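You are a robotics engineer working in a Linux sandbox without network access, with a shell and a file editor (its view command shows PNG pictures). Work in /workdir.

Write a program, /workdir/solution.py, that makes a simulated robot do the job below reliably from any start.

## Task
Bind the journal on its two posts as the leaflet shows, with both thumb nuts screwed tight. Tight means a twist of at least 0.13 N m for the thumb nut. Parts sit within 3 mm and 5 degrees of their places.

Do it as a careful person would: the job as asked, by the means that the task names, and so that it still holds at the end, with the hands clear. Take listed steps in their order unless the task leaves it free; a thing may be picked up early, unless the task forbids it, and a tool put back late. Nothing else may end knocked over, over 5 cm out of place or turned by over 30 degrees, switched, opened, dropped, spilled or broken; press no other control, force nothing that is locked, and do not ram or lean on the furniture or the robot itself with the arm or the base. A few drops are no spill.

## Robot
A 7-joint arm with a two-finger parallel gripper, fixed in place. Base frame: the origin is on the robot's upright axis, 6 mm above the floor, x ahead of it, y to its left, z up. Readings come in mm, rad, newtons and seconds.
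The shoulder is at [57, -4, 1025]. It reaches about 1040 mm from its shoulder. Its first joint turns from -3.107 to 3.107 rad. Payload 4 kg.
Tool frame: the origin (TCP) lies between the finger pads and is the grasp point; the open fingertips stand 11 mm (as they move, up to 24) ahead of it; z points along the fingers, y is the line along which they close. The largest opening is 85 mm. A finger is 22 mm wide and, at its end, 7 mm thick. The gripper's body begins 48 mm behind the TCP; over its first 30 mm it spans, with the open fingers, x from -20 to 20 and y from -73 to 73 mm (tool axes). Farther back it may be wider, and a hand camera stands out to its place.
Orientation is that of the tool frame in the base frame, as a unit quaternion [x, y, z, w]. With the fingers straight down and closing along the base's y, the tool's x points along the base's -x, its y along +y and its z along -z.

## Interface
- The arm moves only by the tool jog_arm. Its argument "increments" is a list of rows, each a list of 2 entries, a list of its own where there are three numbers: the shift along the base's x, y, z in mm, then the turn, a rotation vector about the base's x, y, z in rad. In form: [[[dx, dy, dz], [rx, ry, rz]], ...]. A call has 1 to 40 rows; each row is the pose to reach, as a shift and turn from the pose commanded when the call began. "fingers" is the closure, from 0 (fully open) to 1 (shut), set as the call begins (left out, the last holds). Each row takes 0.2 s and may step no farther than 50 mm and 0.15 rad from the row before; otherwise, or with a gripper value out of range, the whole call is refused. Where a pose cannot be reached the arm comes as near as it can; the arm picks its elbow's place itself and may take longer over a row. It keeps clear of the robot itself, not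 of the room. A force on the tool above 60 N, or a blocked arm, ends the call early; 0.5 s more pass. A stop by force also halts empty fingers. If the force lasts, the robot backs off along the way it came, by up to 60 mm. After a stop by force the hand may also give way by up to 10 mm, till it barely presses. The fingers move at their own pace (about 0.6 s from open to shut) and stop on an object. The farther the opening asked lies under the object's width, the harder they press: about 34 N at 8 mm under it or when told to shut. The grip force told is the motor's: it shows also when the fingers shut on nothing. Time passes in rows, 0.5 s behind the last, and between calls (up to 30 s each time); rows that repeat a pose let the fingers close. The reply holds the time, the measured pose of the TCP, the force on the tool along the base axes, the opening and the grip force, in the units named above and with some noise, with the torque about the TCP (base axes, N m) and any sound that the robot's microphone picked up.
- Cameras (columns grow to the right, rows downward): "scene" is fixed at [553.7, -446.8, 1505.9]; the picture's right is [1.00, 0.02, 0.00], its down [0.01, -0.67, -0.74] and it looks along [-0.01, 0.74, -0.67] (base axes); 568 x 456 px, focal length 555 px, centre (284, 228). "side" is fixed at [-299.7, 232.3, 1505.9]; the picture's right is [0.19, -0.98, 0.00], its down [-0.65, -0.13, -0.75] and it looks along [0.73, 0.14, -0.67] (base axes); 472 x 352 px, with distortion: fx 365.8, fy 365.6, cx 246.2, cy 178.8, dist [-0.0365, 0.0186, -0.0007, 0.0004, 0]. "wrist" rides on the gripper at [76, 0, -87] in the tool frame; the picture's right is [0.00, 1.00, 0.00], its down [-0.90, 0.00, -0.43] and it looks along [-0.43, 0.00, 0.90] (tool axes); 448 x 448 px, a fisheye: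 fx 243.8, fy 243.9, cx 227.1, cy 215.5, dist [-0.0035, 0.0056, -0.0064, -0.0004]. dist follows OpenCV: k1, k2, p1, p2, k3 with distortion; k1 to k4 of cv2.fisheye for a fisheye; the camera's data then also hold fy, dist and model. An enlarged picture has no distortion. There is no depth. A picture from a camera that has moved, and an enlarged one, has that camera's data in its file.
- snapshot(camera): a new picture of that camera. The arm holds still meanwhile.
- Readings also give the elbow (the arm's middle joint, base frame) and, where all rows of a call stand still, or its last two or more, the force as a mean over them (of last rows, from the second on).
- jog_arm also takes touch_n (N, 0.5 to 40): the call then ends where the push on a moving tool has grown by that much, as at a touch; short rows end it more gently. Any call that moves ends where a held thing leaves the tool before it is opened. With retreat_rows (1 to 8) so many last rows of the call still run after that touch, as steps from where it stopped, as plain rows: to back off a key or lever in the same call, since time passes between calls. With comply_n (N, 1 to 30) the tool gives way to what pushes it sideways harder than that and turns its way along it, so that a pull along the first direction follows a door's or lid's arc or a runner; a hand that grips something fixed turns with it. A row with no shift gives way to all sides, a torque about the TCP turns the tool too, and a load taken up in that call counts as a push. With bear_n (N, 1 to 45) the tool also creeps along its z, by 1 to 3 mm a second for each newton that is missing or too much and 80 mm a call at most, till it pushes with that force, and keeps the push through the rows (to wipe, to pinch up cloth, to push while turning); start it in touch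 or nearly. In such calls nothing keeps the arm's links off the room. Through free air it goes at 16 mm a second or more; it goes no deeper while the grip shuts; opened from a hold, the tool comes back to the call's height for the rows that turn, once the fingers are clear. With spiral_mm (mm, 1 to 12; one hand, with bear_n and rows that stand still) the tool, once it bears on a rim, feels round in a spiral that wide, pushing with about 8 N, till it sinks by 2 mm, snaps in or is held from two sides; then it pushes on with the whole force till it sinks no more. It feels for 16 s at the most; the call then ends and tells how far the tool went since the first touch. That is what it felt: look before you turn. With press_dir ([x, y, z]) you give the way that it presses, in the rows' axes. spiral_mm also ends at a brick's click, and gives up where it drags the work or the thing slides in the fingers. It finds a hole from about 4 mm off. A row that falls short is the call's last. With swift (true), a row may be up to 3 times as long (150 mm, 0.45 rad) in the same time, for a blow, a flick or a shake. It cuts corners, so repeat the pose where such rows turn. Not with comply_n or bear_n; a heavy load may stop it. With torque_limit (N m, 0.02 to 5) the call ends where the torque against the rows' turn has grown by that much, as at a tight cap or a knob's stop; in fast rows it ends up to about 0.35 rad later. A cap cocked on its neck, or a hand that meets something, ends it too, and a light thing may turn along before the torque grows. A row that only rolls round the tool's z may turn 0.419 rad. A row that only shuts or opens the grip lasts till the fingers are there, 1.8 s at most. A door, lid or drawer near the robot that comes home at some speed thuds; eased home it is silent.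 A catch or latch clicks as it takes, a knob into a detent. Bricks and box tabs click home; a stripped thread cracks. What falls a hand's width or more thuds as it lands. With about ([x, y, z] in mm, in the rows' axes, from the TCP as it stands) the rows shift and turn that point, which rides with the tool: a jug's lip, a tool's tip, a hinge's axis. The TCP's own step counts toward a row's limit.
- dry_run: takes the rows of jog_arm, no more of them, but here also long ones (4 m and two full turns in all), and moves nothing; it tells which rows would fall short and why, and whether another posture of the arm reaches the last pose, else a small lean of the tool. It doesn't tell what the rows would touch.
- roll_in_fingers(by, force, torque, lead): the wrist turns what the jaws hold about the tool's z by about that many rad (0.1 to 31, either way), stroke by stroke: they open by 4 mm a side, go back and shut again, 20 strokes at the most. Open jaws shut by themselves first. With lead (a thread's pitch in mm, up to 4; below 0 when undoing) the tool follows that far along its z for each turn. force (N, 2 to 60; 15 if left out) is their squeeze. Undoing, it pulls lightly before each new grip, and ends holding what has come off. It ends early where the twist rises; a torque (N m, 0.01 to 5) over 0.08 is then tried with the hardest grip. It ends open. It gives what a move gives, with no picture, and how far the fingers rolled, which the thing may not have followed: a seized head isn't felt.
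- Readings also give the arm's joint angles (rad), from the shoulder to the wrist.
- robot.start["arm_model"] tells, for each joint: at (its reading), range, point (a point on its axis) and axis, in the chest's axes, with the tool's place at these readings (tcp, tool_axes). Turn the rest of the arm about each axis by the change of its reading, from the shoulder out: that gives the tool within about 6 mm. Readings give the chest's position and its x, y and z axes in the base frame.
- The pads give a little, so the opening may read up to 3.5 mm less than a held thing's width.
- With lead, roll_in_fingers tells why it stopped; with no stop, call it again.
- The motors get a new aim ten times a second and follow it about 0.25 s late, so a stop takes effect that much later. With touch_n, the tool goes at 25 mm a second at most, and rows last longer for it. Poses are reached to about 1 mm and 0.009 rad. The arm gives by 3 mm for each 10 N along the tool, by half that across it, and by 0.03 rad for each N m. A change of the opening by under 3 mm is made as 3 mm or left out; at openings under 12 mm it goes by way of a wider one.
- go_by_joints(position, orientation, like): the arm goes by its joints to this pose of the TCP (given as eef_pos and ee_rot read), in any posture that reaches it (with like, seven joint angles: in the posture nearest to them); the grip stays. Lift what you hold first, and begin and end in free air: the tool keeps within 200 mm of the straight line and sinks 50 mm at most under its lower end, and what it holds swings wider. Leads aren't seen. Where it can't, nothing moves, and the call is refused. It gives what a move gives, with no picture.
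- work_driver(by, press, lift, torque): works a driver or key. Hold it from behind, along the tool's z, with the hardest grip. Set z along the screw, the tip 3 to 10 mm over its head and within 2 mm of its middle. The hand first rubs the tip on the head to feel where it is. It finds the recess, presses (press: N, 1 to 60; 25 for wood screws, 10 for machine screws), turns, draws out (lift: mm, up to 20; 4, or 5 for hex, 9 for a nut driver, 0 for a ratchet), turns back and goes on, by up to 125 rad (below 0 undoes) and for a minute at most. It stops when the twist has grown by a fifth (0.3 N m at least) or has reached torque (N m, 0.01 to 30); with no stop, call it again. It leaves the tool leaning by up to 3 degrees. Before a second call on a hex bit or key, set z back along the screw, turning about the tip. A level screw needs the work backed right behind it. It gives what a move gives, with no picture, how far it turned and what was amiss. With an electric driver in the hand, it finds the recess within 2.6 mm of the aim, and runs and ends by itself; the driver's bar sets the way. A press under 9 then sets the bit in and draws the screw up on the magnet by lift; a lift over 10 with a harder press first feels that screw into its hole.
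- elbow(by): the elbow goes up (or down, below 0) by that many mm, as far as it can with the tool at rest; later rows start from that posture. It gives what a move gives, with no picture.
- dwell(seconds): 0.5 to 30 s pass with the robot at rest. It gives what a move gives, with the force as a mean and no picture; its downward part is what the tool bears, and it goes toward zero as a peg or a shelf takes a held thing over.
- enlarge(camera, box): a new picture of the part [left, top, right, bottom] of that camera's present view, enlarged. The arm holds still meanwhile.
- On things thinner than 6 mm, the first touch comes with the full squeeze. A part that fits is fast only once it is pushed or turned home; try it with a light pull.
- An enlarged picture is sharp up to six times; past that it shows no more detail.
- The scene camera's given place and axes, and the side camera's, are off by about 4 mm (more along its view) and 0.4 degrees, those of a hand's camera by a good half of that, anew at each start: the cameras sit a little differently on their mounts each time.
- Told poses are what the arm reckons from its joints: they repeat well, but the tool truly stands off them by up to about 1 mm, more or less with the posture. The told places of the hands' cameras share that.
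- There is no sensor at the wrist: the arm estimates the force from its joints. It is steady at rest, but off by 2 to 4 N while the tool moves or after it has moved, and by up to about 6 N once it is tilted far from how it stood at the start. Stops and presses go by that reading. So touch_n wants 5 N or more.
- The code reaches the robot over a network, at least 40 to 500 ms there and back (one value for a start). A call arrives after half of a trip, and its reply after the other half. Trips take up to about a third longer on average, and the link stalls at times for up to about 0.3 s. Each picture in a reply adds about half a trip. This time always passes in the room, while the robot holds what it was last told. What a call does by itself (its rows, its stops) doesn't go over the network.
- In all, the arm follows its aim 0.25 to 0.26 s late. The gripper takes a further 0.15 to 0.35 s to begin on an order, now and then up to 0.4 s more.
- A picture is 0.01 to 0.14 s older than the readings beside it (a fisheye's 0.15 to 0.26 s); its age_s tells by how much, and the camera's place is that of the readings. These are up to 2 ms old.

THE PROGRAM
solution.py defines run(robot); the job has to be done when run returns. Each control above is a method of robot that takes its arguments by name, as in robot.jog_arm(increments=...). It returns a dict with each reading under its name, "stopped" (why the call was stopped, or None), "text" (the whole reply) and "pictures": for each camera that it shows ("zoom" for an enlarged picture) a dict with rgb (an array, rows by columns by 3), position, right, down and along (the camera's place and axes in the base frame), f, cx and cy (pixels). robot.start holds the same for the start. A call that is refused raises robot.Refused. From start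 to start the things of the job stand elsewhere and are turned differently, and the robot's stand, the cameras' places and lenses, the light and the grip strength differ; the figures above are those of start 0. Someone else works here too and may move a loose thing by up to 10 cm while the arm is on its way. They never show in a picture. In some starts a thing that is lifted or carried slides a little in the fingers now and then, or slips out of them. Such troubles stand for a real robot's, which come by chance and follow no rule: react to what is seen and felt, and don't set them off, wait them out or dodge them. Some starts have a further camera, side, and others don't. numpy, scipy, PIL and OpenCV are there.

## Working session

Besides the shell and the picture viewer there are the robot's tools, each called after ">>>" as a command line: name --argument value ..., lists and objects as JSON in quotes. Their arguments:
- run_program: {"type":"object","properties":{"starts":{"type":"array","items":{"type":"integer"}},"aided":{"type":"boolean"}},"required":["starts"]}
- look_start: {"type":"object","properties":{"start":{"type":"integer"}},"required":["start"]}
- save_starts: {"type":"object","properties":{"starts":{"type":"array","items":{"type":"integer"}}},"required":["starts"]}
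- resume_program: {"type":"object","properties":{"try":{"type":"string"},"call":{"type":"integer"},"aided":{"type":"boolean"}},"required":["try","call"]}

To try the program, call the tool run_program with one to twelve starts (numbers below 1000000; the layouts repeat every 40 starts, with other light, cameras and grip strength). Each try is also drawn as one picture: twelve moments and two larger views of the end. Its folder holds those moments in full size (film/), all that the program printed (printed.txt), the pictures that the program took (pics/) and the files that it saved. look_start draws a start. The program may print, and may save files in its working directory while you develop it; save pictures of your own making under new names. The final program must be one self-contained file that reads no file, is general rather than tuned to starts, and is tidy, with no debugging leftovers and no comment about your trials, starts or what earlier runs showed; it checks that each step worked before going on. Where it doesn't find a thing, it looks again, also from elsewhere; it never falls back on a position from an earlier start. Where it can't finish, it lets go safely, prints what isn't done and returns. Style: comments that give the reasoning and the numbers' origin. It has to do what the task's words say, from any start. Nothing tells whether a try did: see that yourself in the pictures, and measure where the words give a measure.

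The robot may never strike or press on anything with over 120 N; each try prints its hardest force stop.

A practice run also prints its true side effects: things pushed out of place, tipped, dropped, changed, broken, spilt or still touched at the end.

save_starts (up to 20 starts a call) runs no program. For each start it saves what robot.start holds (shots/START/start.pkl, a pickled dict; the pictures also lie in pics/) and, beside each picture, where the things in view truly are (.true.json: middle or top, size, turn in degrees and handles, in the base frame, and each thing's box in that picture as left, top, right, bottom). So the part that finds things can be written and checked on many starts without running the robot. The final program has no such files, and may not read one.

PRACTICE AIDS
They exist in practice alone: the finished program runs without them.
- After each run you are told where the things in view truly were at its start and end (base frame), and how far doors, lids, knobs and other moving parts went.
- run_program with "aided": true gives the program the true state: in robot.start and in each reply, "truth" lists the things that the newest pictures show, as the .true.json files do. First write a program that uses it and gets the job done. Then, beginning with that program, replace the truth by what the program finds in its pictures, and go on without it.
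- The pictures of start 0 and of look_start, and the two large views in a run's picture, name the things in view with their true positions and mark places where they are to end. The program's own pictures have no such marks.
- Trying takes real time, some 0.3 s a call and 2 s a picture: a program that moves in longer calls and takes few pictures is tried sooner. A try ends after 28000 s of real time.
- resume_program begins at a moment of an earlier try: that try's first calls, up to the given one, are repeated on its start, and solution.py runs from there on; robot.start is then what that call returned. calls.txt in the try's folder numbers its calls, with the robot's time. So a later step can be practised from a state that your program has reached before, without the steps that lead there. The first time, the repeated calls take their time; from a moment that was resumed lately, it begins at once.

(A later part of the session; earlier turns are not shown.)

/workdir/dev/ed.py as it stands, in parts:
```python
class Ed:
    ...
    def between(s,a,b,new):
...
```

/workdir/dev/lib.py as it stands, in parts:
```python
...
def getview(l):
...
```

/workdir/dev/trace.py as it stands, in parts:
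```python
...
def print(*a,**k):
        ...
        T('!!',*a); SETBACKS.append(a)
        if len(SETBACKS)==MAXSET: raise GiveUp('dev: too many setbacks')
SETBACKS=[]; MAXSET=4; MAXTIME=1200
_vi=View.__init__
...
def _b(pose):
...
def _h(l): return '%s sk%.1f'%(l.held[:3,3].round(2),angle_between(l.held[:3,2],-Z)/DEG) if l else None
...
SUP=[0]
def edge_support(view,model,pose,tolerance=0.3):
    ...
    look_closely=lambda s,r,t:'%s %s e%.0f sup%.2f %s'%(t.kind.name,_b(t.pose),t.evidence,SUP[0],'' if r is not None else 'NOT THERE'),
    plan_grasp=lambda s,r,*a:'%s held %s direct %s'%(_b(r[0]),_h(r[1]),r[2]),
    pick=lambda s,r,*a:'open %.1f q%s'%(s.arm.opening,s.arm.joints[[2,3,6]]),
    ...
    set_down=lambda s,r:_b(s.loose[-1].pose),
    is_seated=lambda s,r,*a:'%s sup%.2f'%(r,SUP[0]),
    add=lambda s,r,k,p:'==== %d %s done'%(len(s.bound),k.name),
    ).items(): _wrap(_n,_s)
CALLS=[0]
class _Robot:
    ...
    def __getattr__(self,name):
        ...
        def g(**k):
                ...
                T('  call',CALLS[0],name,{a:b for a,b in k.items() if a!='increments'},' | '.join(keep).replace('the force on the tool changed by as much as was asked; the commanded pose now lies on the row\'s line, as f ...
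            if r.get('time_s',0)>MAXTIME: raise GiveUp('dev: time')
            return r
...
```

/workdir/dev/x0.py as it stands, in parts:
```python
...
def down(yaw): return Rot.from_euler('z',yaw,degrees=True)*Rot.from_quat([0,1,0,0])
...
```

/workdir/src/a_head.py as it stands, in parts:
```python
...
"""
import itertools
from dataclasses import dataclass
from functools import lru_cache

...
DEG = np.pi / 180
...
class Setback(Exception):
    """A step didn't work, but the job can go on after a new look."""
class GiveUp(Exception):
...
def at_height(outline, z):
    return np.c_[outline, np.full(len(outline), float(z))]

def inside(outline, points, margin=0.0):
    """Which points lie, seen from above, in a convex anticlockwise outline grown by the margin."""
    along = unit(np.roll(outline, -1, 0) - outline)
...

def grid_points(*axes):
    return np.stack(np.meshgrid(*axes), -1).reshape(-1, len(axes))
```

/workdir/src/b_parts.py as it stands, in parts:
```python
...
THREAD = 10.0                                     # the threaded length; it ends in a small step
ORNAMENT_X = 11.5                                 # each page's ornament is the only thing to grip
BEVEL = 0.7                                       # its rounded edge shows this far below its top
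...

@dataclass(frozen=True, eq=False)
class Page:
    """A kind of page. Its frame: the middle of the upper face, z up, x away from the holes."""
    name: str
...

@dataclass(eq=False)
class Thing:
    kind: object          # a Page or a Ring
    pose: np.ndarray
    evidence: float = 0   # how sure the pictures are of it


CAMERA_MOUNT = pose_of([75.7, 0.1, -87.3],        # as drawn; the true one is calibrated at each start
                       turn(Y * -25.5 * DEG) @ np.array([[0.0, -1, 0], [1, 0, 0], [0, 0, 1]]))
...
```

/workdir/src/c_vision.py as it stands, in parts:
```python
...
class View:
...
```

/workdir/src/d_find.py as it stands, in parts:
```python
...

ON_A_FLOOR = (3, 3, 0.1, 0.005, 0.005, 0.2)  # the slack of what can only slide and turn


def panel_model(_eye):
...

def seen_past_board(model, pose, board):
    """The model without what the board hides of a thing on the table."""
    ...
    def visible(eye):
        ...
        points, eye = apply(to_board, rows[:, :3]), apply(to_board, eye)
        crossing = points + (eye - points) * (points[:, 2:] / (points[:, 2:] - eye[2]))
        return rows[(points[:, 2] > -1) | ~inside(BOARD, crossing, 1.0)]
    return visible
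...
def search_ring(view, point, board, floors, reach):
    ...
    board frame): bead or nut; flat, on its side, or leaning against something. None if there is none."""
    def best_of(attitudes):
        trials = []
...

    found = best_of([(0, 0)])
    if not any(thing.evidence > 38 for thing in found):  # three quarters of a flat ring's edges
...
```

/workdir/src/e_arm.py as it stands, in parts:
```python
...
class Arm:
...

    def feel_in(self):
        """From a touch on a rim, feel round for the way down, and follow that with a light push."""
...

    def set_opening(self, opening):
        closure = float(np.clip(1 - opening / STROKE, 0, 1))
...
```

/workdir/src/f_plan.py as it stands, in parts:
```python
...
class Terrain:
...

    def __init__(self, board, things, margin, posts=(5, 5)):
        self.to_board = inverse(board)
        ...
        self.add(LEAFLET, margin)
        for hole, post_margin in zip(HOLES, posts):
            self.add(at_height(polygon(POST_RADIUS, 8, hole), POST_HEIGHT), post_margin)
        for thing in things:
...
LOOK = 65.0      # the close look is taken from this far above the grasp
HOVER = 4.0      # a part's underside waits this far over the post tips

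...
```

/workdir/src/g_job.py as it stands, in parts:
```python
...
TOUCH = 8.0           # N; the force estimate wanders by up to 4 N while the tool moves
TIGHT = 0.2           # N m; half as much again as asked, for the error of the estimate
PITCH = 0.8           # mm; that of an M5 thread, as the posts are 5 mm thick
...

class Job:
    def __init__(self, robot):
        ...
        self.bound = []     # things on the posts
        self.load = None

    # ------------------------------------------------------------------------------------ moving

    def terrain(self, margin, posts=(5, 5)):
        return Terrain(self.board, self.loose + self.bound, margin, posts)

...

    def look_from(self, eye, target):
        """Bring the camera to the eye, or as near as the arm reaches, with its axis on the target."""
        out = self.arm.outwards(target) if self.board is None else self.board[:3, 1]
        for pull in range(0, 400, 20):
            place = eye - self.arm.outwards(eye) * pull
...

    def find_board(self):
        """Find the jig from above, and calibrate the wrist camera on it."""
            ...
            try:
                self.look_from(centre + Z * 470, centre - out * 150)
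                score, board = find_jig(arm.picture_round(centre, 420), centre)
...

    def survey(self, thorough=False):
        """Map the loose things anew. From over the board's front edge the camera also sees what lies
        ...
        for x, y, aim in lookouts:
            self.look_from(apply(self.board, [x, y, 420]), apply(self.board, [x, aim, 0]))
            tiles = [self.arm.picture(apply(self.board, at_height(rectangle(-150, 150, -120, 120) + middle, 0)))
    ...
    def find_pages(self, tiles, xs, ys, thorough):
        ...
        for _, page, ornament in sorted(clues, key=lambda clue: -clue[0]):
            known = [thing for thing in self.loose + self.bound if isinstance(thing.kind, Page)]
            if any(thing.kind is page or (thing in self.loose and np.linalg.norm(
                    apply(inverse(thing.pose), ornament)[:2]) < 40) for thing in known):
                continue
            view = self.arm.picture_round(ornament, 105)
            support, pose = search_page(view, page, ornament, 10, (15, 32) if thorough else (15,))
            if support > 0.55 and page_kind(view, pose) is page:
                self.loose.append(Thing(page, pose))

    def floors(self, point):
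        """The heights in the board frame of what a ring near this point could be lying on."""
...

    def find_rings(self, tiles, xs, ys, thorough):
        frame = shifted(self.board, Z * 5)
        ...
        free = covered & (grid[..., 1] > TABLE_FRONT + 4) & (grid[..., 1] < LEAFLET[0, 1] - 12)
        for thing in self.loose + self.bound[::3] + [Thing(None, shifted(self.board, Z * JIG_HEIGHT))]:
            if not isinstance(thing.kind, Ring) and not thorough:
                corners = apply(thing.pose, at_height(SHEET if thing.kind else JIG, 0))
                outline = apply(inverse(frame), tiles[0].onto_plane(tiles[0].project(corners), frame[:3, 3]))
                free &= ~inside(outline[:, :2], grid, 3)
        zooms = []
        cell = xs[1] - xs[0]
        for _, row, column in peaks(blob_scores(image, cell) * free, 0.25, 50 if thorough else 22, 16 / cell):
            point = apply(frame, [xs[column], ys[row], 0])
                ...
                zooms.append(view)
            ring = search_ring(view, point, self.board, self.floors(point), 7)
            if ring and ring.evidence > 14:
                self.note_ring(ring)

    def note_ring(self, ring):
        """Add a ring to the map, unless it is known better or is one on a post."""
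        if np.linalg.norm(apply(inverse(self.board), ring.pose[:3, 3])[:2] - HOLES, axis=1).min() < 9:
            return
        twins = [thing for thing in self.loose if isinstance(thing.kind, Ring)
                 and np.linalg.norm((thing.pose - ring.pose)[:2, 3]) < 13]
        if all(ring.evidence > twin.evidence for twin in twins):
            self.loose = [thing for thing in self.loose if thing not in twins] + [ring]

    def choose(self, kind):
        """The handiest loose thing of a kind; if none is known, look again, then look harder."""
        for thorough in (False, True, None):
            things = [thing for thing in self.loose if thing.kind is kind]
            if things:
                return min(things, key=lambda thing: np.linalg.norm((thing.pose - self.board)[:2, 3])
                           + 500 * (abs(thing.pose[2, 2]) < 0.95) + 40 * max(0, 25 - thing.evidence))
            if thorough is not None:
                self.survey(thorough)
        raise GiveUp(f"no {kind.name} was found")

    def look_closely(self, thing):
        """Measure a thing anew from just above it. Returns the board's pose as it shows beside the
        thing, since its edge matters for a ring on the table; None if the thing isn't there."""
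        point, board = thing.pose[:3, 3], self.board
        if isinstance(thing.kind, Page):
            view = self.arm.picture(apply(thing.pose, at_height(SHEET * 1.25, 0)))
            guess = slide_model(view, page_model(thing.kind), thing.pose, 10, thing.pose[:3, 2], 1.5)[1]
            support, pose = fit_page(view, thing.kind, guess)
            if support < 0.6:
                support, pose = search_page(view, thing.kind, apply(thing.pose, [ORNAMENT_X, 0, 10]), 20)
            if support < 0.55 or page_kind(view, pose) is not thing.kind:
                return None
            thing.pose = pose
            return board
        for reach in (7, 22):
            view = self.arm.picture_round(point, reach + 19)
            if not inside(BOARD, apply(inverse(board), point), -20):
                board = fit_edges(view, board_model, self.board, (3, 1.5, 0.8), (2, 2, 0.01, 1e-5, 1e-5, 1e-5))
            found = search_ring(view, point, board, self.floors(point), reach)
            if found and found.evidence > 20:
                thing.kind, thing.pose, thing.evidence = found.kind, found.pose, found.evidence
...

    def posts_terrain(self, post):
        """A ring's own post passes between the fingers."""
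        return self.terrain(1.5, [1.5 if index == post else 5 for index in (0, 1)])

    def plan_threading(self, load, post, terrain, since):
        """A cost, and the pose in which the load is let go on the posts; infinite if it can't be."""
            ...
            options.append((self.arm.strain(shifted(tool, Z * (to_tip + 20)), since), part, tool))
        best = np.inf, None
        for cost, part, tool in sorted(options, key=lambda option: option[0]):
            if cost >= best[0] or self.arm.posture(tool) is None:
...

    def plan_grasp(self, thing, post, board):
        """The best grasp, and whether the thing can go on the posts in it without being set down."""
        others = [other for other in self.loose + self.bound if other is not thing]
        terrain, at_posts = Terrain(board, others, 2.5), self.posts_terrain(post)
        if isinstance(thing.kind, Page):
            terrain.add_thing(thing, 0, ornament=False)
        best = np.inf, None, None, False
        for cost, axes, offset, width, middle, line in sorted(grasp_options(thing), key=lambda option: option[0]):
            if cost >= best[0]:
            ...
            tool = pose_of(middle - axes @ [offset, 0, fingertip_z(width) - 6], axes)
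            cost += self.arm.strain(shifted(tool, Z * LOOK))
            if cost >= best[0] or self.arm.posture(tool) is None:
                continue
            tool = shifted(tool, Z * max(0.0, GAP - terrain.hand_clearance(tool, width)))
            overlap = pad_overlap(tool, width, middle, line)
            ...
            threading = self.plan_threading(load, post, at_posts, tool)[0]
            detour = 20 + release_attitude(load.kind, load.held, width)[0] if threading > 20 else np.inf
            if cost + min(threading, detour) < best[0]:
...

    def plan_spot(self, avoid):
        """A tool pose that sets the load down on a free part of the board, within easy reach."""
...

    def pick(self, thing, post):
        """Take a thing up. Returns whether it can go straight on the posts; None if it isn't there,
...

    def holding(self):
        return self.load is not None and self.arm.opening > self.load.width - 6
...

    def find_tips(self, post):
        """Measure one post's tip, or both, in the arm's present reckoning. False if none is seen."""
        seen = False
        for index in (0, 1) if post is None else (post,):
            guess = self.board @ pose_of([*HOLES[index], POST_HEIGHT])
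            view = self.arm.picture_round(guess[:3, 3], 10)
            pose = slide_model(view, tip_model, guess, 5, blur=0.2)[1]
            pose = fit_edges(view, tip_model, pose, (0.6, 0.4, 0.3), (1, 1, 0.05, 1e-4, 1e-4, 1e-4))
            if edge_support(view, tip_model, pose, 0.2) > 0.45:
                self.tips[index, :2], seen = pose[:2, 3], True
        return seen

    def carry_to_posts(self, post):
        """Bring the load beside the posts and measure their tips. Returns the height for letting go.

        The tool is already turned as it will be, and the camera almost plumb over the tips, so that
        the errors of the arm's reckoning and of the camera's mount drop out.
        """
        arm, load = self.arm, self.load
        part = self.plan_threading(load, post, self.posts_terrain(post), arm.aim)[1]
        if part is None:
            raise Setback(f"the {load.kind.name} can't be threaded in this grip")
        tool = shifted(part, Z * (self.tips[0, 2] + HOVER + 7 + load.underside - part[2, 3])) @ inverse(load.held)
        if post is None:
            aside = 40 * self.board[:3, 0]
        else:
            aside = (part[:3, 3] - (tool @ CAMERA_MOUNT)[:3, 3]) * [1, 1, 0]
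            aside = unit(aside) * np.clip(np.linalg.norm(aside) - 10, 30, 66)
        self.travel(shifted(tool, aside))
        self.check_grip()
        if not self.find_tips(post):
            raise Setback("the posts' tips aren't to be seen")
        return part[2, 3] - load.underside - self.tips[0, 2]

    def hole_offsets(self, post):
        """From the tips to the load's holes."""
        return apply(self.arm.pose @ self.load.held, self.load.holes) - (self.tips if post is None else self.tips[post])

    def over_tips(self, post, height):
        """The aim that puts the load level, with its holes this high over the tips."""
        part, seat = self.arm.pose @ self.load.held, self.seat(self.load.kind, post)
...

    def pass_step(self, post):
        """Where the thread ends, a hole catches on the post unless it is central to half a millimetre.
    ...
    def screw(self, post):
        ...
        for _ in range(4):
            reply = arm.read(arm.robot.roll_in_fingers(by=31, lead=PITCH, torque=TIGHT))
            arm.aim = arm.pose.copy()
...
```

```bash
cd /workdir && cp -r src /tmp/src_018 && python3 - <<'E'
from dev.ed import Ed
with Ed('src/a_head.py') as e:
    e.rep('''float(z))]

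def inside''','''float(z))]


def inside''')
    e.rep('''def grid_points(*axes):''','''def sight_crossings(points, eye):
    """Where the lines from the eye to the points cross the plane z = 0."""
    return points + (eye - points) * (points[..., 2:] / (points[..., 2:] - eye[2]))


def grid_points(*axes):''')
    e.s=e.s.rstrip('\n')+'\n'
with Ed('src/b_parts.py') as e:
    e.s='\n\n'+e.s.lstrip('\n')
with Ed('src/d_find.py') as e:
    e.rep('''        crossing = points + (eye - points) * (points[:, 2:] / (points[:, 2:] - eye[2]))
        return rows[(points[:, 2] > -1) | ~inside(BOARD, crossing, 1.0)]''','''        return rows[(points[:, 2] > -1) | ~inside(BOARD, sight_crossings(points, eye), 1.0)]''')
    e.between('''    def best_of(attitudes):''','''    found = best_of([(0, 0)])''','''    def resting(ring, floor, pose):
        upright = min(1.0, abs(pose[2, 2]))
        height = floor + ring.radius * np.sqrt(1 - upright ** 2) + RING_HEIGHT / 2 * upright
        return pose_of(view.onto_plane(view.project(pose[:3, 3]), board[:3, 3] + Z * height), pose[:3, :3])

    def possible(floor, pose):
        local = apply(inverse(board), pose[:3, 3])
        if floor == TABLE_Z:
            return not inside(BOARD, local, 2.5)
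        return floor != 0 or (inside(BOARD, local, 2.5) and not inside(JIG, local, 2.5))

    def best_of(attitudes):
        trials = []
        for ring, floor, (tilt, yaw) in itertools.product((BEAD, NUT), floors, attitudes):
            pose = resting(ring, floor, pose_of(point, board[:3, :3] @ turn(Z * yaw) @ turn(Y * tilt)))
            agreement, pose = slide_model(view, ring_model(ring), pose, reach, blur=0.7)
            if possible(floor, pose):
                trials.append((agreement, ring, floor, pose, 0 < tilt < 90 * DEG))
        things = []
        for _, ring, floor, pose, leaning in sorted(trials, key=lambda trial: -trial[0])[:6]:
            model = seen_past_board(ring_model(ring), pose, board)
            for reaches in ((2, 1.4), (1, 0.7)):
                pose = resting(ring, floor, fit_edges(view, model, pose, reaches, LEANING if leaning else ON_A_FLOOR))
            if possible(floor, pose):  # a leaning ring has more freedom to fit, which is held against it
                things.append(Thing(ring, pose, ring_evidence(view, model, pose) - 5 * leaning))
        return things

''')
    e.rep('''slide and turn
''','''slide and turn
LEANING = (3, 3, 0.5, 0.2, 0.2, 0.2)
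''')
    e.s=e.s.rstrip('\n')+'\n'
with Ed('src/e_arm.py') as e:
    e.s='\n\n'+e.s.lstrip('\n')
    e.between('''    def feel_in(self):''','''    def set_opening''','''    def roll(self, by):
        """Screw on what is between the fingers. Returns whether the twist rose to TIGHT."""
        self.read(self.robot.roll_in_fingers(by=by, lead=PITCH, torque=TIGHT))
        self.aim = self.pose.copy()
        return "torque asked" in (self.stopped or "")

''')
with Ed('src/b_parts.py') as e:
    e.rep('''ORNAMENT_X = 11.5 ''','''PITCH = 0.8                                       # that of an M5 thread, as the posts are 5 mm thick
TIGHT = 0.2                                       # N m; half as much again as asked, as it is estimated
ORNAMENT_X = 11.5 ''')
with Ed('src/f_plan.py') as e:
    e.s='\n\n'+e.s.strip('\n')+'\n\n\n'
with Ed('src/g_job.py') as e:
    e.between('TIGHT = 0.2 ','''

@dataclass''','''HINT, SURE = 12, 26   # evidence for a ring: marks and corners reach 20, a flat ring has 38 or more
''')
    e.rep('''        self.load = None

    # ------------------------------------------------------------------------------------ moving''','''        self.load = None
        self.fumbles = []   # tool poses of grasps that have failed in this step

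    # ------------------------------------------------------------------------------------ moving''')
    e.rep('''    def look_from(self, eye, target):
        """Bring the camera to the eye, or as near as the arm reaches, with its axis on the target."""
        out = self.arm.outwards(target) if self.board is None else self.board[:3, 1]
''','''    def look_from(self, eye, target, out):
        """Bring the camera to the eye, or as near as the arm reaches, with its axis on the target and
        the picture's top towards out."""
''')
    e.rep('self.look_from(centre + Z * 470, centre - out * 150)','self.look_from(centre + Z * 470, centre - out * 150, out)')
    e.rep('self.look_from(apply(self.board, [x, y, 420]), apply(self.board, [x, aim, 0]))','self.look_from(apply(self.board, [x, y, 420]), apply(self.board, [x, aim, 0]), self.board[:3, 1])')
    e.rep('def survey(self, thorough=False):','def survey(self, thorough):')
    e.rep('''            view = self.arm.picture_round(ornament, 105)
            support, pose = search_page(view, page, ornament, 10, (15, 32) if thorough else (15,))
''','''            view = self.arm.picture_round(ornament, 125 if thorough else 105)
            # A page that has slipped may lie on the stack or hang on the posts, at any height.
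            raised = [view.onto_plane(view.project(ornament), ornament + Z * up) for up in (25, 50, 75) * thorough]
            places = [ornament] + [place for place in raised if inside(JIG, apply(inverse(frame), place), 70)]
            support, pose = max((search_page(view, page, place, 10, (15, 32) if thorough else (15,))
                                 for place in places), key=lambda fit: fit[0])
''')
    e.between('''    def floors(self, point):''','''    def find_rings''','''    def floors(self, view, point):
        """The heights in the board frame of what a ring that shows at this point could be lying on."""
        tops = [(self.board, BOARD), (shifted(self.board, Z * SHEET_THICKNESS), SHEET)]
        tops += [(pose_of(tip - Z * THREAD), polygon(1, 8)) for tip in self.tips]  # caught where the thread ends
        for page in self.pages():
            tops += [(page.pose, SHEET), (page.pose @ pose_of(Z * page.kind.height), page.kind.ornament)]
        heights = []
        for pose, outline in sorted(tops, key=lambda top: -top[0][2, 3]):
            middle = view.onto_plane(view.project(point), apply(pose, Z * RING_HEIGHT / 2), pose[:3, 2])
            if inside(outline, apply(inverse(pose), middle), 10):
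                heights.append(round(middle[2] - RING_HEIGHT / 2 - self.board[2, 3], 1))
            if inside(outline, apply(inverse(pose), middle), -10):
                return heights
        return heights + [TABLE_Z]

''')
    e.rep('''            known = [thing for thing in self.loose + self.bound if isinstance(thing.kind, Page)]
''','')
    e.rep('< 40) for thing in known):','< 40) for thing in self.pages()):')
    e.rep('''    def find_board(self):''','''    def pages(self):
        return [thing for thing in self.loose + self.bound if isinstance(thing.kind, Page)]

    def find_board(self):''')
    e.rep('self.floors(point), 7)','self.floors(view, point), 7)')
    e.rep('self.floors(point), reach)','self.floors(view, point), reach)')
    e.rep('ring.evidence > 14:','ring.evidence > HINT:')
    e.between('''    def note_ring(self, ring):''','''    def look_closely''','''    def note_ring(self, ring):
        """Add a ring to the map, unless it is known better or is in its place on a post."""
        local = apply(inverse(self.board), ring.pose[:3, 3])
        caught = ring.kind is BEAD and STEPS[len(self.bound)][0] is BEAD and local[2] > POST_HEIGHT - THREAD
        if np.linalg.norm(local[:2] - HOLES, axis=1).min() < 9 and not caught:
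            return
        twins = [thing for thing in self.loose if isinstance(thing.kind, Ring)
                 and np.linalg.norm((thing.pose - ring.pose)[:2, 3]) < 13]
        if all(ring.evidence > twin.evidence for twin in twins):
            self.loose = [thing for thing in self.loose if thing not in twins] + [ring]

    def lacks(self, *kinds):
        """Whether fewer things of one of these kinds are known than the steps to come need."""
        needed, known = [kind for kind, _ in STEPS[len(self.bound):]], [thing.kind for thing in self.loose]
        return any(known.count(kind) < needed.count(kind) for kind in kinds)

    def take_stock(self, kind):
        """Survey, and look harder as long as the thing wanted or any ring is missing: a stray ring
        might otherwise be buried in the stack."""
        for thorough in (False, True):
            self.survey(thorough)
            doubtful = [thing for thing in self.loose if isinstance(thing.kind, Ring)
                        and (thing.evidence < SURE or abs(thing.pose[2, 2]) < 0.95)]
            self.loose = [thing for thing in self.loose if thing not in doubtful]
            for ring in sorted(doubtful, key=lambda thing: -thing.evidence)[:8]:
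                if self.lacks(BEAD, NUT) and self.confirm(ring):
                    self.note_ring(ring)
            if not self.lacks(kind, BEAD, NUT):
                return

    def confirm(self, ring):
        """From above, a ring on its side is a mere rectangle, like many a mark; so look at its face."""
        point, axis = ring.pose[:3, 3], ring.pose[:3, 2]
        sides = [unit((way + 1e-3 * X) * [1, 1, 0]) for way in (axis, -axis) if way[2] > -0.2]
        for side in sorted(sides, key=lambda side: abs(np.hypot(*(point + 110 * side - self.arm.shoulder)[:2]) - 500)):
            try:
                self.look_from(point + 110 * side + 230 * Z, point, side)
            except Setback:
                continue
            if self.look_closely(ring) is not None:
                return True
        return False

    def choose(self, kind, post):
        """The handiest loose thing of a kind that can be gripped. One that lies on a page goes first."""
        def cost(thing):
            place = thing.pose[:3, 3]
            return (np.linalg.norm((place - self.board[:3, 3])[:2]) + 500 * (abs(thing.pose[2, 2]) < 0.95)
                    + 300 * sum(np.linalg.norm((tool[:3, 3] - place)[:2]) < 20 for tool in self.fumbles)
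                    - 5000 * any(inside(SHEET, apply(inverse(page.pose), place), 2) for page in self.pages()))

        for fresh in (False, True):
            if fresh:
                self.take_stock(kind)
            for thing in sorted((thing for thing in self.loose if thing.kind is kind), key=cost):
                grasp = self.plan_grasp(thing, post, self.board)
                if grasp:
                    return thing, grasp
        raise GiveUp(f"no {kind.name} was found that can be gripped")

''')
    e.rep('found.evidence > 20:','found.evidence > SURE:')
    e.between('''    def plan_threading(self''','''    def plan_grasp''','''    def shortfall(self, load, tool, terrain, leeway):
        """How far above this tool pose the hand has to let go to stay clear; infinite if that won't do.
        Plans keep a reserve, which the leeway gives up once the load is in the fingers."""
        skew, off_axis = angle_between(load.held[:3, 2], -Z) / DEG, np.hypot(*load.held[:2, 3])
        if skew > 32 + leeway or (load.kind is NUT and max(skew - 3, off_axis - 1) > leeway):
            return np.inf  # a nut is turned by rolling the tool, so it has to be held coaxially
        short = max(0.0, 1 - terrain.hand_clearance(tool, load.width))
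        # The palm keeps the lowest beads off their seats; past the thread they slide down by themselves.
        may_fall = self.tips[0, 2] - 2 * THREAD - (tool @ load.held)[2, 3] if load.kind is BEAD else 0
        return short if short <= max(may_fall, 0) + leeway else np.inf

    def plan_threading(self, load, post, terrain, since, leeway=0):
        """A cost, and the tool pose with the load on its seat; infinite if it can't get there."""
        seat = self.seat(load.kind, post)
        is_page = isinstance(load.kind, Page)
        options = []
        for yaw in [0] if is_page else np.arange(0, 360, 15) * DEG:
            tool = nudged(seat, [0, 0, 0, 0, 0, yaw]) @ inverse(load.held)
            options.append((self.arm.strain(shifted(tool, Z * (self.tips[0, 2] - seat[2, 3] + 20)), since), tool))
        hidden = (~past_hand(apply(load.held, at_height(HOLES, 0)), load.width)).sum() if is_page else 0
        best = np.inf, None
        for cost, tool in sorted(options, key=lambda option: option[0]):
            if cost < best[0] and self.arm.posture(tool) is not None:
                cost += 8 * hidden + 0.3 * self.shortfall(load, tool, terrain, leeway)
                best = min(best, (cost, tool), key=lambda option: option[0])
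        return best

''')
    e.rep('''    def posts_terrain(self, post):
        """A ring's own post passes between the fingers."""
        return self.terrain(1.5, [1.5 if index == post else 5 for index in (0, 1)])''','''    def posts_terrain(self, post, leeway=0):
        """A ring's own post passes between the fingers."""
        return self.terrain(0.5 if leeway else 2, [0 if index == post else 6 - leeway for index in (0, 1)])''')
    e.rep('''        return Terrain(self.board, self.loose + self.bound, margin, posts)''','''        return Terrain(self.board, self.tips, self.loose + self.bound, margin, posts)''')
    e.rep('Terrain(board, others, 2.5)','Terrain(board, self.tips, others, 2.5, (2.5, 2.5))')
    e.rep('''        """The best grasp, and whether the thing can go on the posts in it without being set down."""''','''        """The best grasp, if there is any."""''')
    e.rep('''        best = np.inf, None, None, False
''','''        best = np.inf, None
''')
    e.between('''            detour = 20 + release''','''    def plan_spot''','''            detour = 25 + release_attitude(load.kind, load.held, width)[0] if threading > 25 else np.inf
            if cost + min(threading, detour) < best[0]:
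                best = cost + min(threading, detour), Grasp(tool, load, threading < detour)
        return best[1]

''')
    e.rep('''            cost += self.arm.strain(shifted(tool, Z * LOOK))
''','''            cost += self.arm.strain(shifted(tool, Z * LOOK))
            cost += 10 * sum(np.linalg.norm((tool - failed)[:3, 3]) < 20 and abs(tool[:3, 1] @ failed[:3, 1]) > 0.9
                             for failed in self.fumbles)
''')
    e.rep('''class Job:''','''@dataclass(eq=False)
class Grasp:
    tool: np.ndarray
    load: Load
    direct: bool          # whether the thing can go on the posts like this, without being set down


class Job:''')
    e.between('''    def pick(self''','''    def holding''','''    def pick(self, kind, post):
        """Take up a thing of this kind. Returns whether it can go straight on the posts."""
        arm = self.arm
        thing, grasp = self.choose(kind, post)
        for _ in range(3):
            self.open_for(grasp.load)
            self.travel(shifted(grasp.tool, Z * LOOK))
            board = self.look_closely(thing)
            if board is None or thing.kind is not kind:
                raise Setback(f"the {kind.name} isn't where it was seen")
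            before, grasp = grasp.tool, self.plan_grasp(thing, post, board)
            if grasp is None:
                self.fumbles.append(before)
                raise Setback(f"there is no room to grip the {kind.name}")
            step = inverse(before) @ grasp.tool
            if np.linalg.norm(step[:3, 3]) < 15 and np.linalg.norm(turn_vector(step[:3, :3])) < 0.3:
                break  # the look was taken from near enough to hold for this grasp
        self.open_for(grasp.load)
        self.travel(shifted(grasp.tool, Z * 40))
        self.fumbles.append(grasp.tool)
        if not arm.move(grasp.tool, 8, touch_n=TOUCH) and np.linalg.norm((arm.pose - grasp.tool)[:3, 3]) > 2.5:
            raise Setback(f"the hand met something on its way down to the {kind.name}")
        arm.set_opening(0)
        self.loose.remove(thing)
        self.load = Load(kind, grasp.load.width, facing_hand(kind, inverse(arm.pose) @ thing.pose))
        self.check_grip()
        self.rise(30)
        self.measure_load()
        self.fumbles.pop()
        return grasp.direct

    def open_for(self, load):
        if abs(self.arm.opening - load.width - PLAY) > 3:
            self.arm.set_opening(load.width + PLAY)

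''')
    e.between('''    def find_tips(self''','''    def hole_offsets''','''    def find_tips(self, post):
        """Measure one post's tip, or both, in the arm's present reckoning. False unless all are seen."""
        wanted, seen = (0, 1) if post is None else (post,), {}
        for index in wanted:
            guess = self.board @ pose_of([*HOLES[index], POST_HEIGHT])
            view = self.arm.picture_round(guess[:3, 3], 10)
            pose = slide_model(view, tip_model, guess, 5, blur=0.2)[1]
            pose = fit_edges(view, tip_model, pose, (0.6, 0.4, 0.3), (1, 1, 0.05, 1e-4, 1e-4, 1e-4))
            if edge_support(view, tip_model, pose, 0.2) > 0.45:
                seen[index] = pose[:2, 3] - self.tips[index, :2]
        if seen:  # a tip that isn't seen has moved like the other
            self.tips[:, :2] += np.array(list(seen.values()))
        return len(seen) == len(wanted)

    def carry_to_posts(self, post):
        """Bring the load beside the posts and measure their tips.

        The tool is already turned as it will be, and the camera as plumb over the tips as it can be
        with a clear view, so that the errors of the arm's reckoning and of the camera's mount drop out.
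        """
        arm, load = self.arm, self.load
        tool = self.plan_threading(load, post, self.posts_terrain(post, LEEWAY), arm.aim, LEEWAY)[1]
        if tool is None:
            raise Setback(f"the {load.kind.name} can't be threaded in this grip")
        tool = shifted(tool, Z * (self.tips[0, 2] + HOVER + 7 + load.underside - (tool @ load.held)[2, 3]))
        tips = self.tips if post is None else self.tips[[post]]
        shifts = at_height(grid_points(*[np.arange(-160, 161, 10)] * 2), 0)
        around = np.concatenate([tip + at_height(polygon(8, 8), 0) for tip in tips]) - shifts[:, None]
        camera, to_load = tool @ CAMERA_MOUNT, inverse(tool @ load.held)
        rays = unit(around - camera[:3, 3])
        behind_load = inside(SHEET if post is None else polygon(load.kind.radius, 8),
                             sight_crossings(apply(to_load, around), apply(to_load, camera[:3, 3])), 8)
        clear = past_hand(apply(inverse(tool), around), load.width) & ~behind_load & (rays @ camera[:3, 2] > 0.72)
        # Expected errors: the tips' height is known to 0.7 mm, and the reckoning drifts by 0.4 % of a move.
        errors = 0.7 * np.tan(np.arccos(-rays[..., 2])).max(1) + 0.004 * np.linalg.norm(shifts, axis=1)
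        lookouts = (shifted(tool, shifts[index]) for index in np.argsort(errors) if clear[index].all())
        self.travel(next((pose for pose in lookouts if arm.posture(pose) is not None), tool))
        self.check_grip()
        if not self.find_tips(post):
            raise Setback("the posts' tips aren't to be seen")

''')
    e.between('''    def pass_step(self''',None,'''    def pass_step(self, post, release):
        """Where the thread ends, a hole catches on the post unless it is central to half a millimetre.
        A caught load is at a known height to the tips, so one view then gives its offset precisely."""
        arm, load = self.arm, self.load
        heights = 1.5 - THREAD, max(-5 - THREAD, release - 1)
        for _ in range(6):
            arrived = arm.follow([self.over_tips(post, height) for height in heights], 1.5, touch_n=6)
            eye = self.measure_load().eye
            part, excess = arm.pose @ load.held, self.hole_offsets(post)[:, 2] + THREAD
            if excess.max() < (-1.5 if arrived else -2.3):
                return True
            if abs(excess.mean()) < 2:
                ray = apply(part, load.holes).mean(0) - eye
                load.held = inverse(arm.pose) @ shifted(part, -excess.mean() * ray / ray[2])
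                self.find_tips(post)
        return False

    def thread(self, post):
        """Put the load on the posts, lower it to its seat, let go and see that it lies there."""
        arm, load = self.arm, self.load
        for _ in range(4):
            self.carry_to_posts(post)
            self.line_up(post)
            above = arm.aim
            release = self.seat(load.kind, post)[2, 3] - load.underside - self.tips[0, 2]
            release += self.shortfall(load, self.over_tips(post, release), self.posts_terrain(post, LEEWAY), LEEWAY)
            if release > -THREAD - 2:
                raise Setback(f"the {load.kind.name} has slid too far in the fingers")
            if self.enter(post) and self.pass_step(post, release):
                rest = self.hole_offsets(post)[:, 2].mean() - release - 0.5
                if rest > 0.5:
                    arm.move(shifted(arm.aim, -Z * rest), 8 if rest > 10 else 2, touch_n=TOUCH)
                if self.hole_offsets(post)[:, 2].mean() < release + 3:
                    break
            self.check_grip()
            self.rise(above[2, 3] - arm.aim[2, 3])
        else:
            raise Setback(f"the {load.kind.name} doesn't go on the posts")
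        self.let_go()
        self.rise(above[2, 3] + 8 - arm.aim[2, 3])
        if not self.is_seated(load.kind, post, self.find_on_posts(load.kind, post)):
            raise Setback(f"the {load.kind.name} isn't in its place")

    def start_nut(self, post):
        """Set the nut on the thread, some 4 mm down the post, and give it half a turn."""
        self.carry_to_posts(post)
        self.line_up(post)
        self.arm.move(self.over_tips(post, -THREAD), 1.5, touch_n=6)
        self.measure_load()
        if self.hole_offsets(post)[0, 2] > -2.5 or angle_between((self.arm.pose @ self.load.held)[:3, 2], Z) > 6 * DEG:
            raise Setback("the nut doesn't sit square on the post")
        self.arm.roll(3)
        self.load = None

    def tighten(self, post):
        """Run down the nut that is on a post, till it lies on the cover and the twist has risen."""
        arm, twisted = self.arm, False
        for _ in range(9):  # it takes six turns, and a call makes about two and a half
            nut = self.find_on_posts(NUT, post)
            if nut is None:
                raise Setback("the nut isn't to be seen on its post")
            if twisted and self.is_seated(NUT, post, nut):
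                return self.rise(40)
            # The hand gives way while it rolls, so it is set back on the nut's axis each time.
            self.go(self.nut_grip(nut, yaw_and_lean(arm.aim[:3, :3])[0]), 8, touch_n=TOUCH)
            if twisted:  # hard before it is down: it is cocked, and half a turn back frees it
                arm.roll(-3)
            twisted = arm.roll(31)
        raise Setback("the nut doesn't come tight")

    @staticmethod
    def nut_grip(nut, yaw):
        return pose_of(nut[:3, 3] + Z * (fingertip_z(2 * NUT.radius) + 2 - RING_HEIGHT / 2), fingers_down(yaw))

    def find_on_posts(self, kind, post):
        """The pose of a thing of this kind on or just over its seat, seen from where the hand is; or None."""
        seat, model = self.seat(kind, post), model_of(kind)
        view = self.arm.picture(apply(seat, body_points(kind) * (1.2 if isinstance(kind, Page) else 2.2)))
        pose = slide_model(view, model, seat, 6 if kind is NUT else 3, blur=0.6)[1]
        pose = fit_edges(view, model, pose, (2, 1, 0.6, 0.4), (3, 3, 1 if kind is BEAD else 3, 0.03, 0.03, 0.03))
        found = edge_support(view, model, pose, 0.4) > 0.5 and np.linalg.norm((pose - seat)[:2, 3]) < 5
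        return pose if found else None

    def is_seated(self, kind, post, pose):
        """The cover's seat is only 3 mm under the thread's end; that of any bead 13 mm or more."""
        return pose is not None and abs(pose[2, 3] - self.seat(kind, post)[2, 3]) < (4 if kind is BEAD else 2.2)

    # --------------------------------------------------------------------------------- the steps

    def empty_hand(self):
        """After a setback: what is still held goes to a free spot."""
        self.arm.jog([self.arm.aim] * 2)
        if self.holding():
            self.arm.move(shifted(self.arm.aim, Z * 25))
            with suppress(Setback):
                self.measure_load()
            self.set_down()
        elif self.load:
            self.let_go()

    def inspect(self, kind, post):
        """Look from either side for this step's thing on its seat: it may have fallen into place."""
        middle, across = self.seat(kind, post)[:3, 3], self.board[:3, 1]
        for side in (-70, 70):
            self.look_from(middle + self.board[:3, :3] @ [side, -50, 260 + self.board[2, 3] - middle[2]],
                           middle - 60 * across, across)
            if self.arm.opening < STROKE - 3:
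                self.arm.set_opening(STROKE)
            pose = self.find_on_posts(kind, post)
            if pose is not None:
                return pose
        return None

    def recover(self, kind, post):
        """Get an empty hand and a true map again. Returns whether that has finished the step."""
        self.empty_hand()
        pose = self.inspect(kind, post)
        if kind is NUT and pose is not None:
            grips_above = [shifted(self.nut_grip(pose, yaw * DEG), Z * 22) for yaw in range(0, 360, 30)]
            self.arm.set_opening(2 * NUT.radius + PLAY)
            self.travel(min(grips_above, key=self.arm.strain))
            self.tighten(post)
            return True
        if self.is_seated(kind, post, pose):
            return True
        self.take_stock(kind)
        return False

    def add(self, kind, post):
        """One step of the leaflet."""
        troubled, self.fumbles = False, []
        for _ in range(12):
            try:
                if troubled and self.recover(kind, post):
                    break
                troubled = False
                if not self.pick(kind, post):
                    self.set_down()
                elif kind is NUT:
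                    self.start_nut(post)
                    self.tighten(post)
                    break
                else:
                    self.thread(post)
                    break
            except (Setback, self.arm.robot.Refused) as setback:
                print(f"Part {len(self.bound) + 1}: {setback}.")
                troubled = True
        else:
            raise GiveUp(f"the {kind.name} couldn't be put on")
        self.bound.append(Thing(kind, self.seat(kind, post)))

    def withdraw(self):
        """Leave nothing in the fingers, and lift the hand clear of the work."""
        arm = self.arm
        with suppress(Setback, GiveUp, arm.robot.Refused):
            self.empty_hand()
        if self.holding():
            arm.move(shifted(arm.aim, -Z * 150), 8, touch_n=TOUCH)
            self.let_go()
        arm.move(shifted(arm.aim, Z * 100))


def run(robot):
    job = Job(robot)
    try:
        job.find_board()
        for kind, post in STEPS:
            job.add(kind, post)
        print("The journal is bound and both nuts are tight.")
    except (GiveUp, robot.Refused) as reason:
        missing = ", ".join(kind.name for kind, _ in STEPS[len(job.bound):])
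        print(f"Stopped, as {reason}. Not done: {missing}.")
    job.withdraw()
''')
with Ed('src/f_plan.py') as e:
    e.rep('''HOVER = 4.0 ''','''LEEWAY = 3.0     # mm and degrees by which a load may sit otherwise than planned
HOVER = 4.0 ''')
    e.rep('def __init__(self, board, things, margin, posts=(5, 5)):','def __init__(self, board, tips, things, margin, post_margins):')
    e.rep('''        for hole, post_margin in zip(HOLES, posts):
            self.add(at_height(polygon(POST_RADIUS, 8, hole), POST_HEIGHT), post_margin)''','''        for tip, post_margin in zip(apply(self.to_board, tips), post_margins):
            self.add(at_height(polygon(POST_RADIUS, 8, tip[:2]), POST_HEIGHT), post_margin)''')
with Ed('src/a_head.py') as e:
    e.rep('import itertools\n','import itertools\nfrom contextlib import suppress\n')
with Ed('src/e_arm.py') as e:
    e.rep('lead=PITCH, torque=TIGHT','lead=PITCH if by > 0 else -PITCH, torque=TIGHT')
with Ed('src/g_job.py') as e:
    e.rep('[0 if index == post else 6 - leeway','[1.5 if index == post else 6 - leeway')
E
./build.sh
```

```text
1717 solution.py
```

```bash
cd /workdir && python3 - <<'E'
import re,numpy as np
for s in (2,5,6,7):
    L=open(f'runs/018_start{s}/trace.txt').read().split('\n'); pg=[];bd=[]; n=0
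    for a,b in zip(L,L[1:]):
        if a.startswith('add['): n+=1
        if "'touch_n': 6" in a and b.startswith('measure_load') and n<16:
            z=float(re.search(r'part \[(.*?)\]',b).group(1).split()[2])
            (pg if n%3==0 else bd).append((n+1,round(z-(74 if n%3==0 else 76),1)))
    print(s,'pages',pg); print(s,'beads',bd)
E
python3 - <<'E'
import sys; sys.path.insert(0,'/workdir')
from dev.p1 import *
for s in (2,5,6,7):
    d=load(f'018_start{s}'); out=[]
    for i,l in enumerate(d['log']):
        if l['tag'].endswith('is_seated') and l['opening']<80:
            j=job(s,f'018_start{s}') if not out else j
            j.bound=[]
            for k,post in STEPS[:l['step']]: j.bound.append(Thing(k,j.seat(k,post)))
            k,post=STEPS[l['step']]; v=getview(l); j.arm.picture=lambda p:v
            p=j.find_on_posts(k,post)
            out.append((l['step']+1,None if p is None else round(p[2,3]-j.seat(k,post)[2,3],1)))
    print(s,[(a,float(b) if b is not None else b) for a,b in out])
E
```

```text
2 pages [(4, -0.6), (4, -0.1), (7, -0.2)]
2 beads [(3, 0.9)]
5 pages [(7, 0.3), (7, 0.3), (7, 0.5), (10, 0.6), (16, 0.3)]
5 beads [(8, 1.6), (11, 1.5)]
6 pages []
6 beads [(2, 1.7), (5, 1.6), (9, 1.5), (9, 1.3), (11, 1.3), (14, 1.4), (14, 1.4), (15, 1.9)]
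7 pages [(1, 1.8), (16, 0.0), (16, 0.5), (16, 0.2), (16, 0.3), (16, 0.3), (16, 1.0), (16, 0.6), (16, 0.9)]
7 beads [(2, 1.3), (8, 1.8), (8, 1.3), (8, 1.3), (9, 1.7), (11, 1.9), (14, 1.8)]
2 [(1, -0.1), (2, 0.2), (3, 0.2), (4, -0.6), (5, 0.3), (6, 0.3), (7, -0.2), (8, 0.1), (9, 0.2), (10, 1.4), (11, 0.2), (12, 0.1), (13, -0.7), (14, 0.2), (15, -0.1), (16, -1.2), (17, -1.6), (18, -0.5)]
5 [(1, 0.4), (2, 0.4), (3, 0.3), (4, 0.2), (5, 0.3), (6, 0.3), (7, 1.5), (8, 0.3), (9, 0.3), (10, 0.2), (11, 0.3), (12, 0.3), (13, -0.3), (14, 0.3), (15, 0.2), (16, -0.5), (17, -1.2)]
6 [(1, 0.2), (2, 0.3), (3, 0.3), (4, 0.0), (5, 0.4), (6, 0.4), (7, 0.5), (8, 0.1), (9, 0.1), (10, 0.7), (11, 0.2), (12, 0.2), (13, 0.1), (14, 0.4), (15, 0.5), (16, -0.4), (17, -0.7)]
7 [(1, 0.3), (2, 0.4), (3, 0.3), (4, 0.5), (5, 0.4), (6, 0.4), (7, 0.8), (8, 0.3), (9, 0.4), (10, 0.6), (11, 0.4), (12, 0.5), (13, 0.1), (14, 0.6), (15, 0.5), (16, 0.0), (17, -1.1), (18, -0.8)]
```

```bash
cd /workdir && python3 - <<'E'
from dev.ed import Ed
with Ed('src/g_job.py') as e:
    e.rep('''            arrived = arm.follow([self.over_tips(post, height) for height in heights], 1.5, touch_n=6)''','''            arm.follow([self.over_tips(post, height) for height in heights], 1.5, touch_n=6)''')
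    e.rep('(-1.5 if arrived else -2.3)','-1.5')
    e.between('''        """The cover's seat is only''','''

    # ---------''','''        """The cover and the nuts can stick 3 mm over their seats, the other parts only much higher."""
        return pose is not None and pose[2, 3] - self.seat(kind, post)[2, 3] < (2 if kind in (PAGES[-1], NUT) else 4)''')
    e.rep('''        for thing in self.loose + self.bound[::3] + [Thing(None, shifted(self.board, Z * JIG_HEIGHT))]:
            if not isinstance(thing.kind, Ring) and not thorough:
                corners = apply(thing.pose, at_height(SHEET if thing.kind else JIG, 0))
                outline = apply(inverse(frame), tiles[0].onto_plane(tiles[0].project(corners), frame[:3, 3]))
                free &= ~inside(outline[:, :2], grid, 3)
''','''        if not thorough:
            sheets = [apply(page.pose, at_height(SHEET, 0)) for page in self.pages()]
            for corners in sheets + [apply(self.board, at_height(JIG, JIG_HEIGHT))]:
                outline = apply(inverse(frame), tiles[0].onto_plane(tiles[0].project(corners), frame[:3, 3]))
                free &= ~inside(outline[:, :2], grid, 3)
''')
with Ed('dev/trace.py') as e:
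    e.rep("MAXSET=4; MAXTIME=1200","MAXSET=6; MAXTIME=1800")
    e.rep("        if len(SETBACKS)==MAXSET: raise","        if len(SETBACKS)==MAXSET and a[0].startswith('Part'): raise")
    e.rep("plan_grasp=lambda s,r,*a:'%s held %s direct %s'%(_b(r[0]),_h(r[1]),r[2]),","plan_grasp=lambda s,r,*a:r and '%s held %s direct %s'%(_b(r.tool),_h(r.load),r.direct),\n    take_stock=lambda s,r,*a:'%d beads %d nuts %d pages'%(sum(t.kind is BEAD for t in s.loose),sum(t.kind is NUT for t in s.loose),len(s.pages())),confirm=None,")
    e.rep("is_seated=lambda s,r,*a:'%s sup%.2f'%(r,SUP[0]),","find_on_posts=lambda s,r,*a:'%s sup%.2f'%(_b(r),SUP[0]),")
    e.rep("add=lambda s,r,k,p:'==== %d %s done'%(len(s.bound),k.name)","add=lambda s,r,k,p:'==== %d %s done at %.0f s, wall %.0f'%(len(s.bound),k.name,NOW[0],_tm.time()-T0)")
    e.rep("CALLS=[0]","CALLS=[0]; NOW=[0]; T0=_tm.time(); LATE=[]")
    e.rep("            if r.get('time_s',0)>MAXTIME: raise GiveUp('dev: time')","            NOW[0]=r.get('time_s',NOW[0])\n            if NOW[0]>MAXTIME and not LATE: LATE.append(1); raise GiveUp('dev: time')")
E
cat > dev/s1.py <<'E'
# why was a ring missed in a survey?
from dev.p1 import *
s=6; run='018_start6'; d=load(run); j=job(s,run)
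idx=[i for i,l in enumerate(d['log']) if l['tag'].endswith('/survey') or l['tag']=='survey'][:4]; print(idx)
tiles=[getview(d['log'][i]) for i in idx]; x=200
xs, ys = np.arange(x - 285, x + 285, 1.5), np.arange(-215, 230, 1.5)
frame=shifted(j.board,Z*5); image,cov=top_view(tiles,frame,xs,ys); sc=blob_scores(image,1.5)
im=np.hstack([image[::-1,:,::-1],np.dstack([sc.clip(0)[::-1]*400]*3)]).clip(0,255).astype(np.uint8)
cv2.imwrite('/tmp/a.png',cv2.resize(im,None,fx=1.7,fy=1.7))
print([(round(float(v),2),xs[c],ys[r]) for v,r,c in peaks(sc*(ys[:,None]>160),0.15,10,10)])
E
python3 -m dev.s1 | sed 's/np.float64//g'
```

```text
[8, 9, 10, 11]
[(0.44, (29.0), (229.0)), (0.38, (8.0), (229.0)), (0.38, (338.0), (200.5)), (0.36, (45.5), (229.0)), (0.3, (221.0), (188.5)), (0.29, (-40.0), (220.0)), (0.27, (350.0), (190.0)), (0.27, (248.0), (191.5)), (0.26, (-58.0), (218.5)), (0.25, (-25.0), (221.5))]
```

View /tmp/a.png

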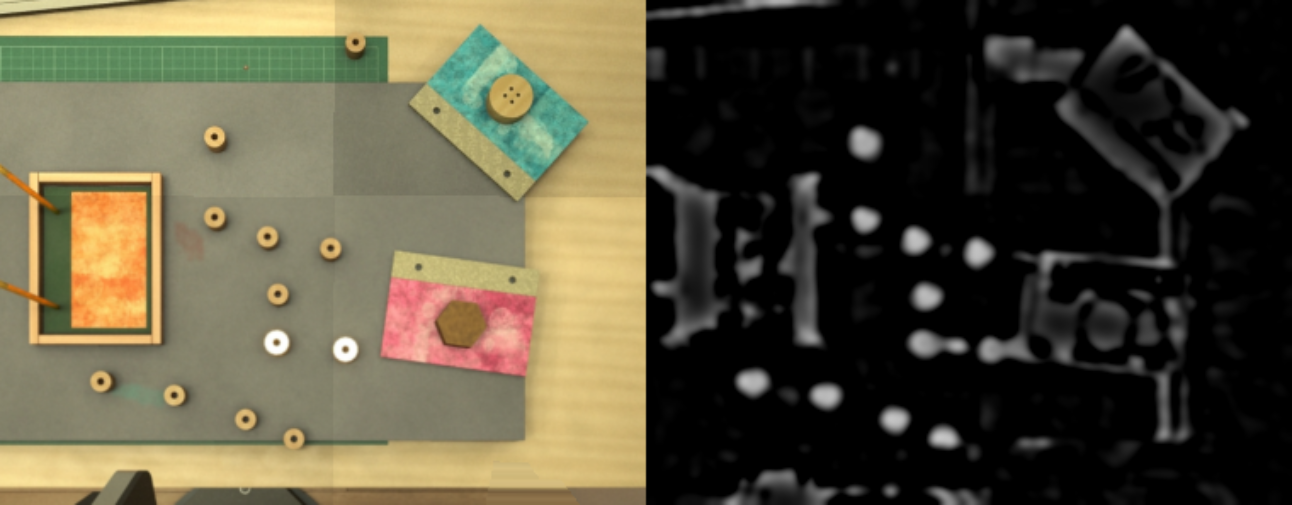

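```bash
cd /workdir && python3 - <<'E'
from dev.ed import Ed
with Ed('src/d_find.py') as e:
    e.rep('''def seen_past_board''','''def bore_scores(image, cell):
    """How much darker a spot is than all that lies 6 mm from it, as a flat ring's bore is."""
    light = np.log(cv2.GaussianBlur(image.mean(2), (0, 0), 1.0 / cell) + 15)
    around = [np.roll(light, offset, (0, 1)) for offset in np.round(polygon(6 / cell, 8)).astype(int)]
    return np.min(around, axis=0) - light


def seen_past_board''')
with Ed('src/g_job.py') as e:
    e.rep('''        for _, row, column in peaks(blob_scores(image, cell) * free, 0.25,''','''        scores = np.maximum(blob_scores(image, cell), bore_scores(image, cell)) * free
        for _, row, column in peaks(scores, 0.25,''')
E
cat > dev/s1.py <<'E'
from dev.p1 import *
out=[]
for run,half in (('018_start6',0),('018_start5',0),('011_start10',0),('011_start11',0),('011_start0',0),('011_start12',0)):
    d=load(run); B=d['B']
    idx=[i for i,l in enumerate(d['log']) if l['tag'].endswith('survey') or l['tag']=='tile'][:8]
    tiles=[getview(d['log'][i]) for i in idx]; tiles=[t for t in tiles if apply(inverse(B),t.eye)[0]>0]; x=200
    xs, ys = np.arange(x - 285, x + 285, 1.5), np.arange(-215, 230, 1.5)
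    frame=shifted(B,Z*5); image,cov=top_view(tiles,frame,xs,ys); sc=blob_scores(image,1.5); b=bore_scores(image,1.5)
    im=cv2.resize(image[::-1,:,::-1].clip(0,255).astype(np.uint8),None,fx=1.3,fy=1.3)
    for v,r,c in peaks(np.maximum(sc,b)*(ys[:,None]>-201)*(ys[:,None]<216),0.25,50,10):
        col=(0,0,255) if b[r,c]>sc[r,c] else (255,0,0); p=(int(c*1.3),int((len(ys)-1-r)*1.3))
        cv2.circle(im,p,11,col,1); cv2.putText(im,'%d'%(v*100),(p[0]+9,p[1]-6),0,0.35,col,1)
    out.append(im)
cv2.imwrite('/tmp/a.png',np.vstack([np.hstack(out[:3]),np.hstack(out[3:])]))
E
python3 -m dev.s1
```

```text
(no output)
```

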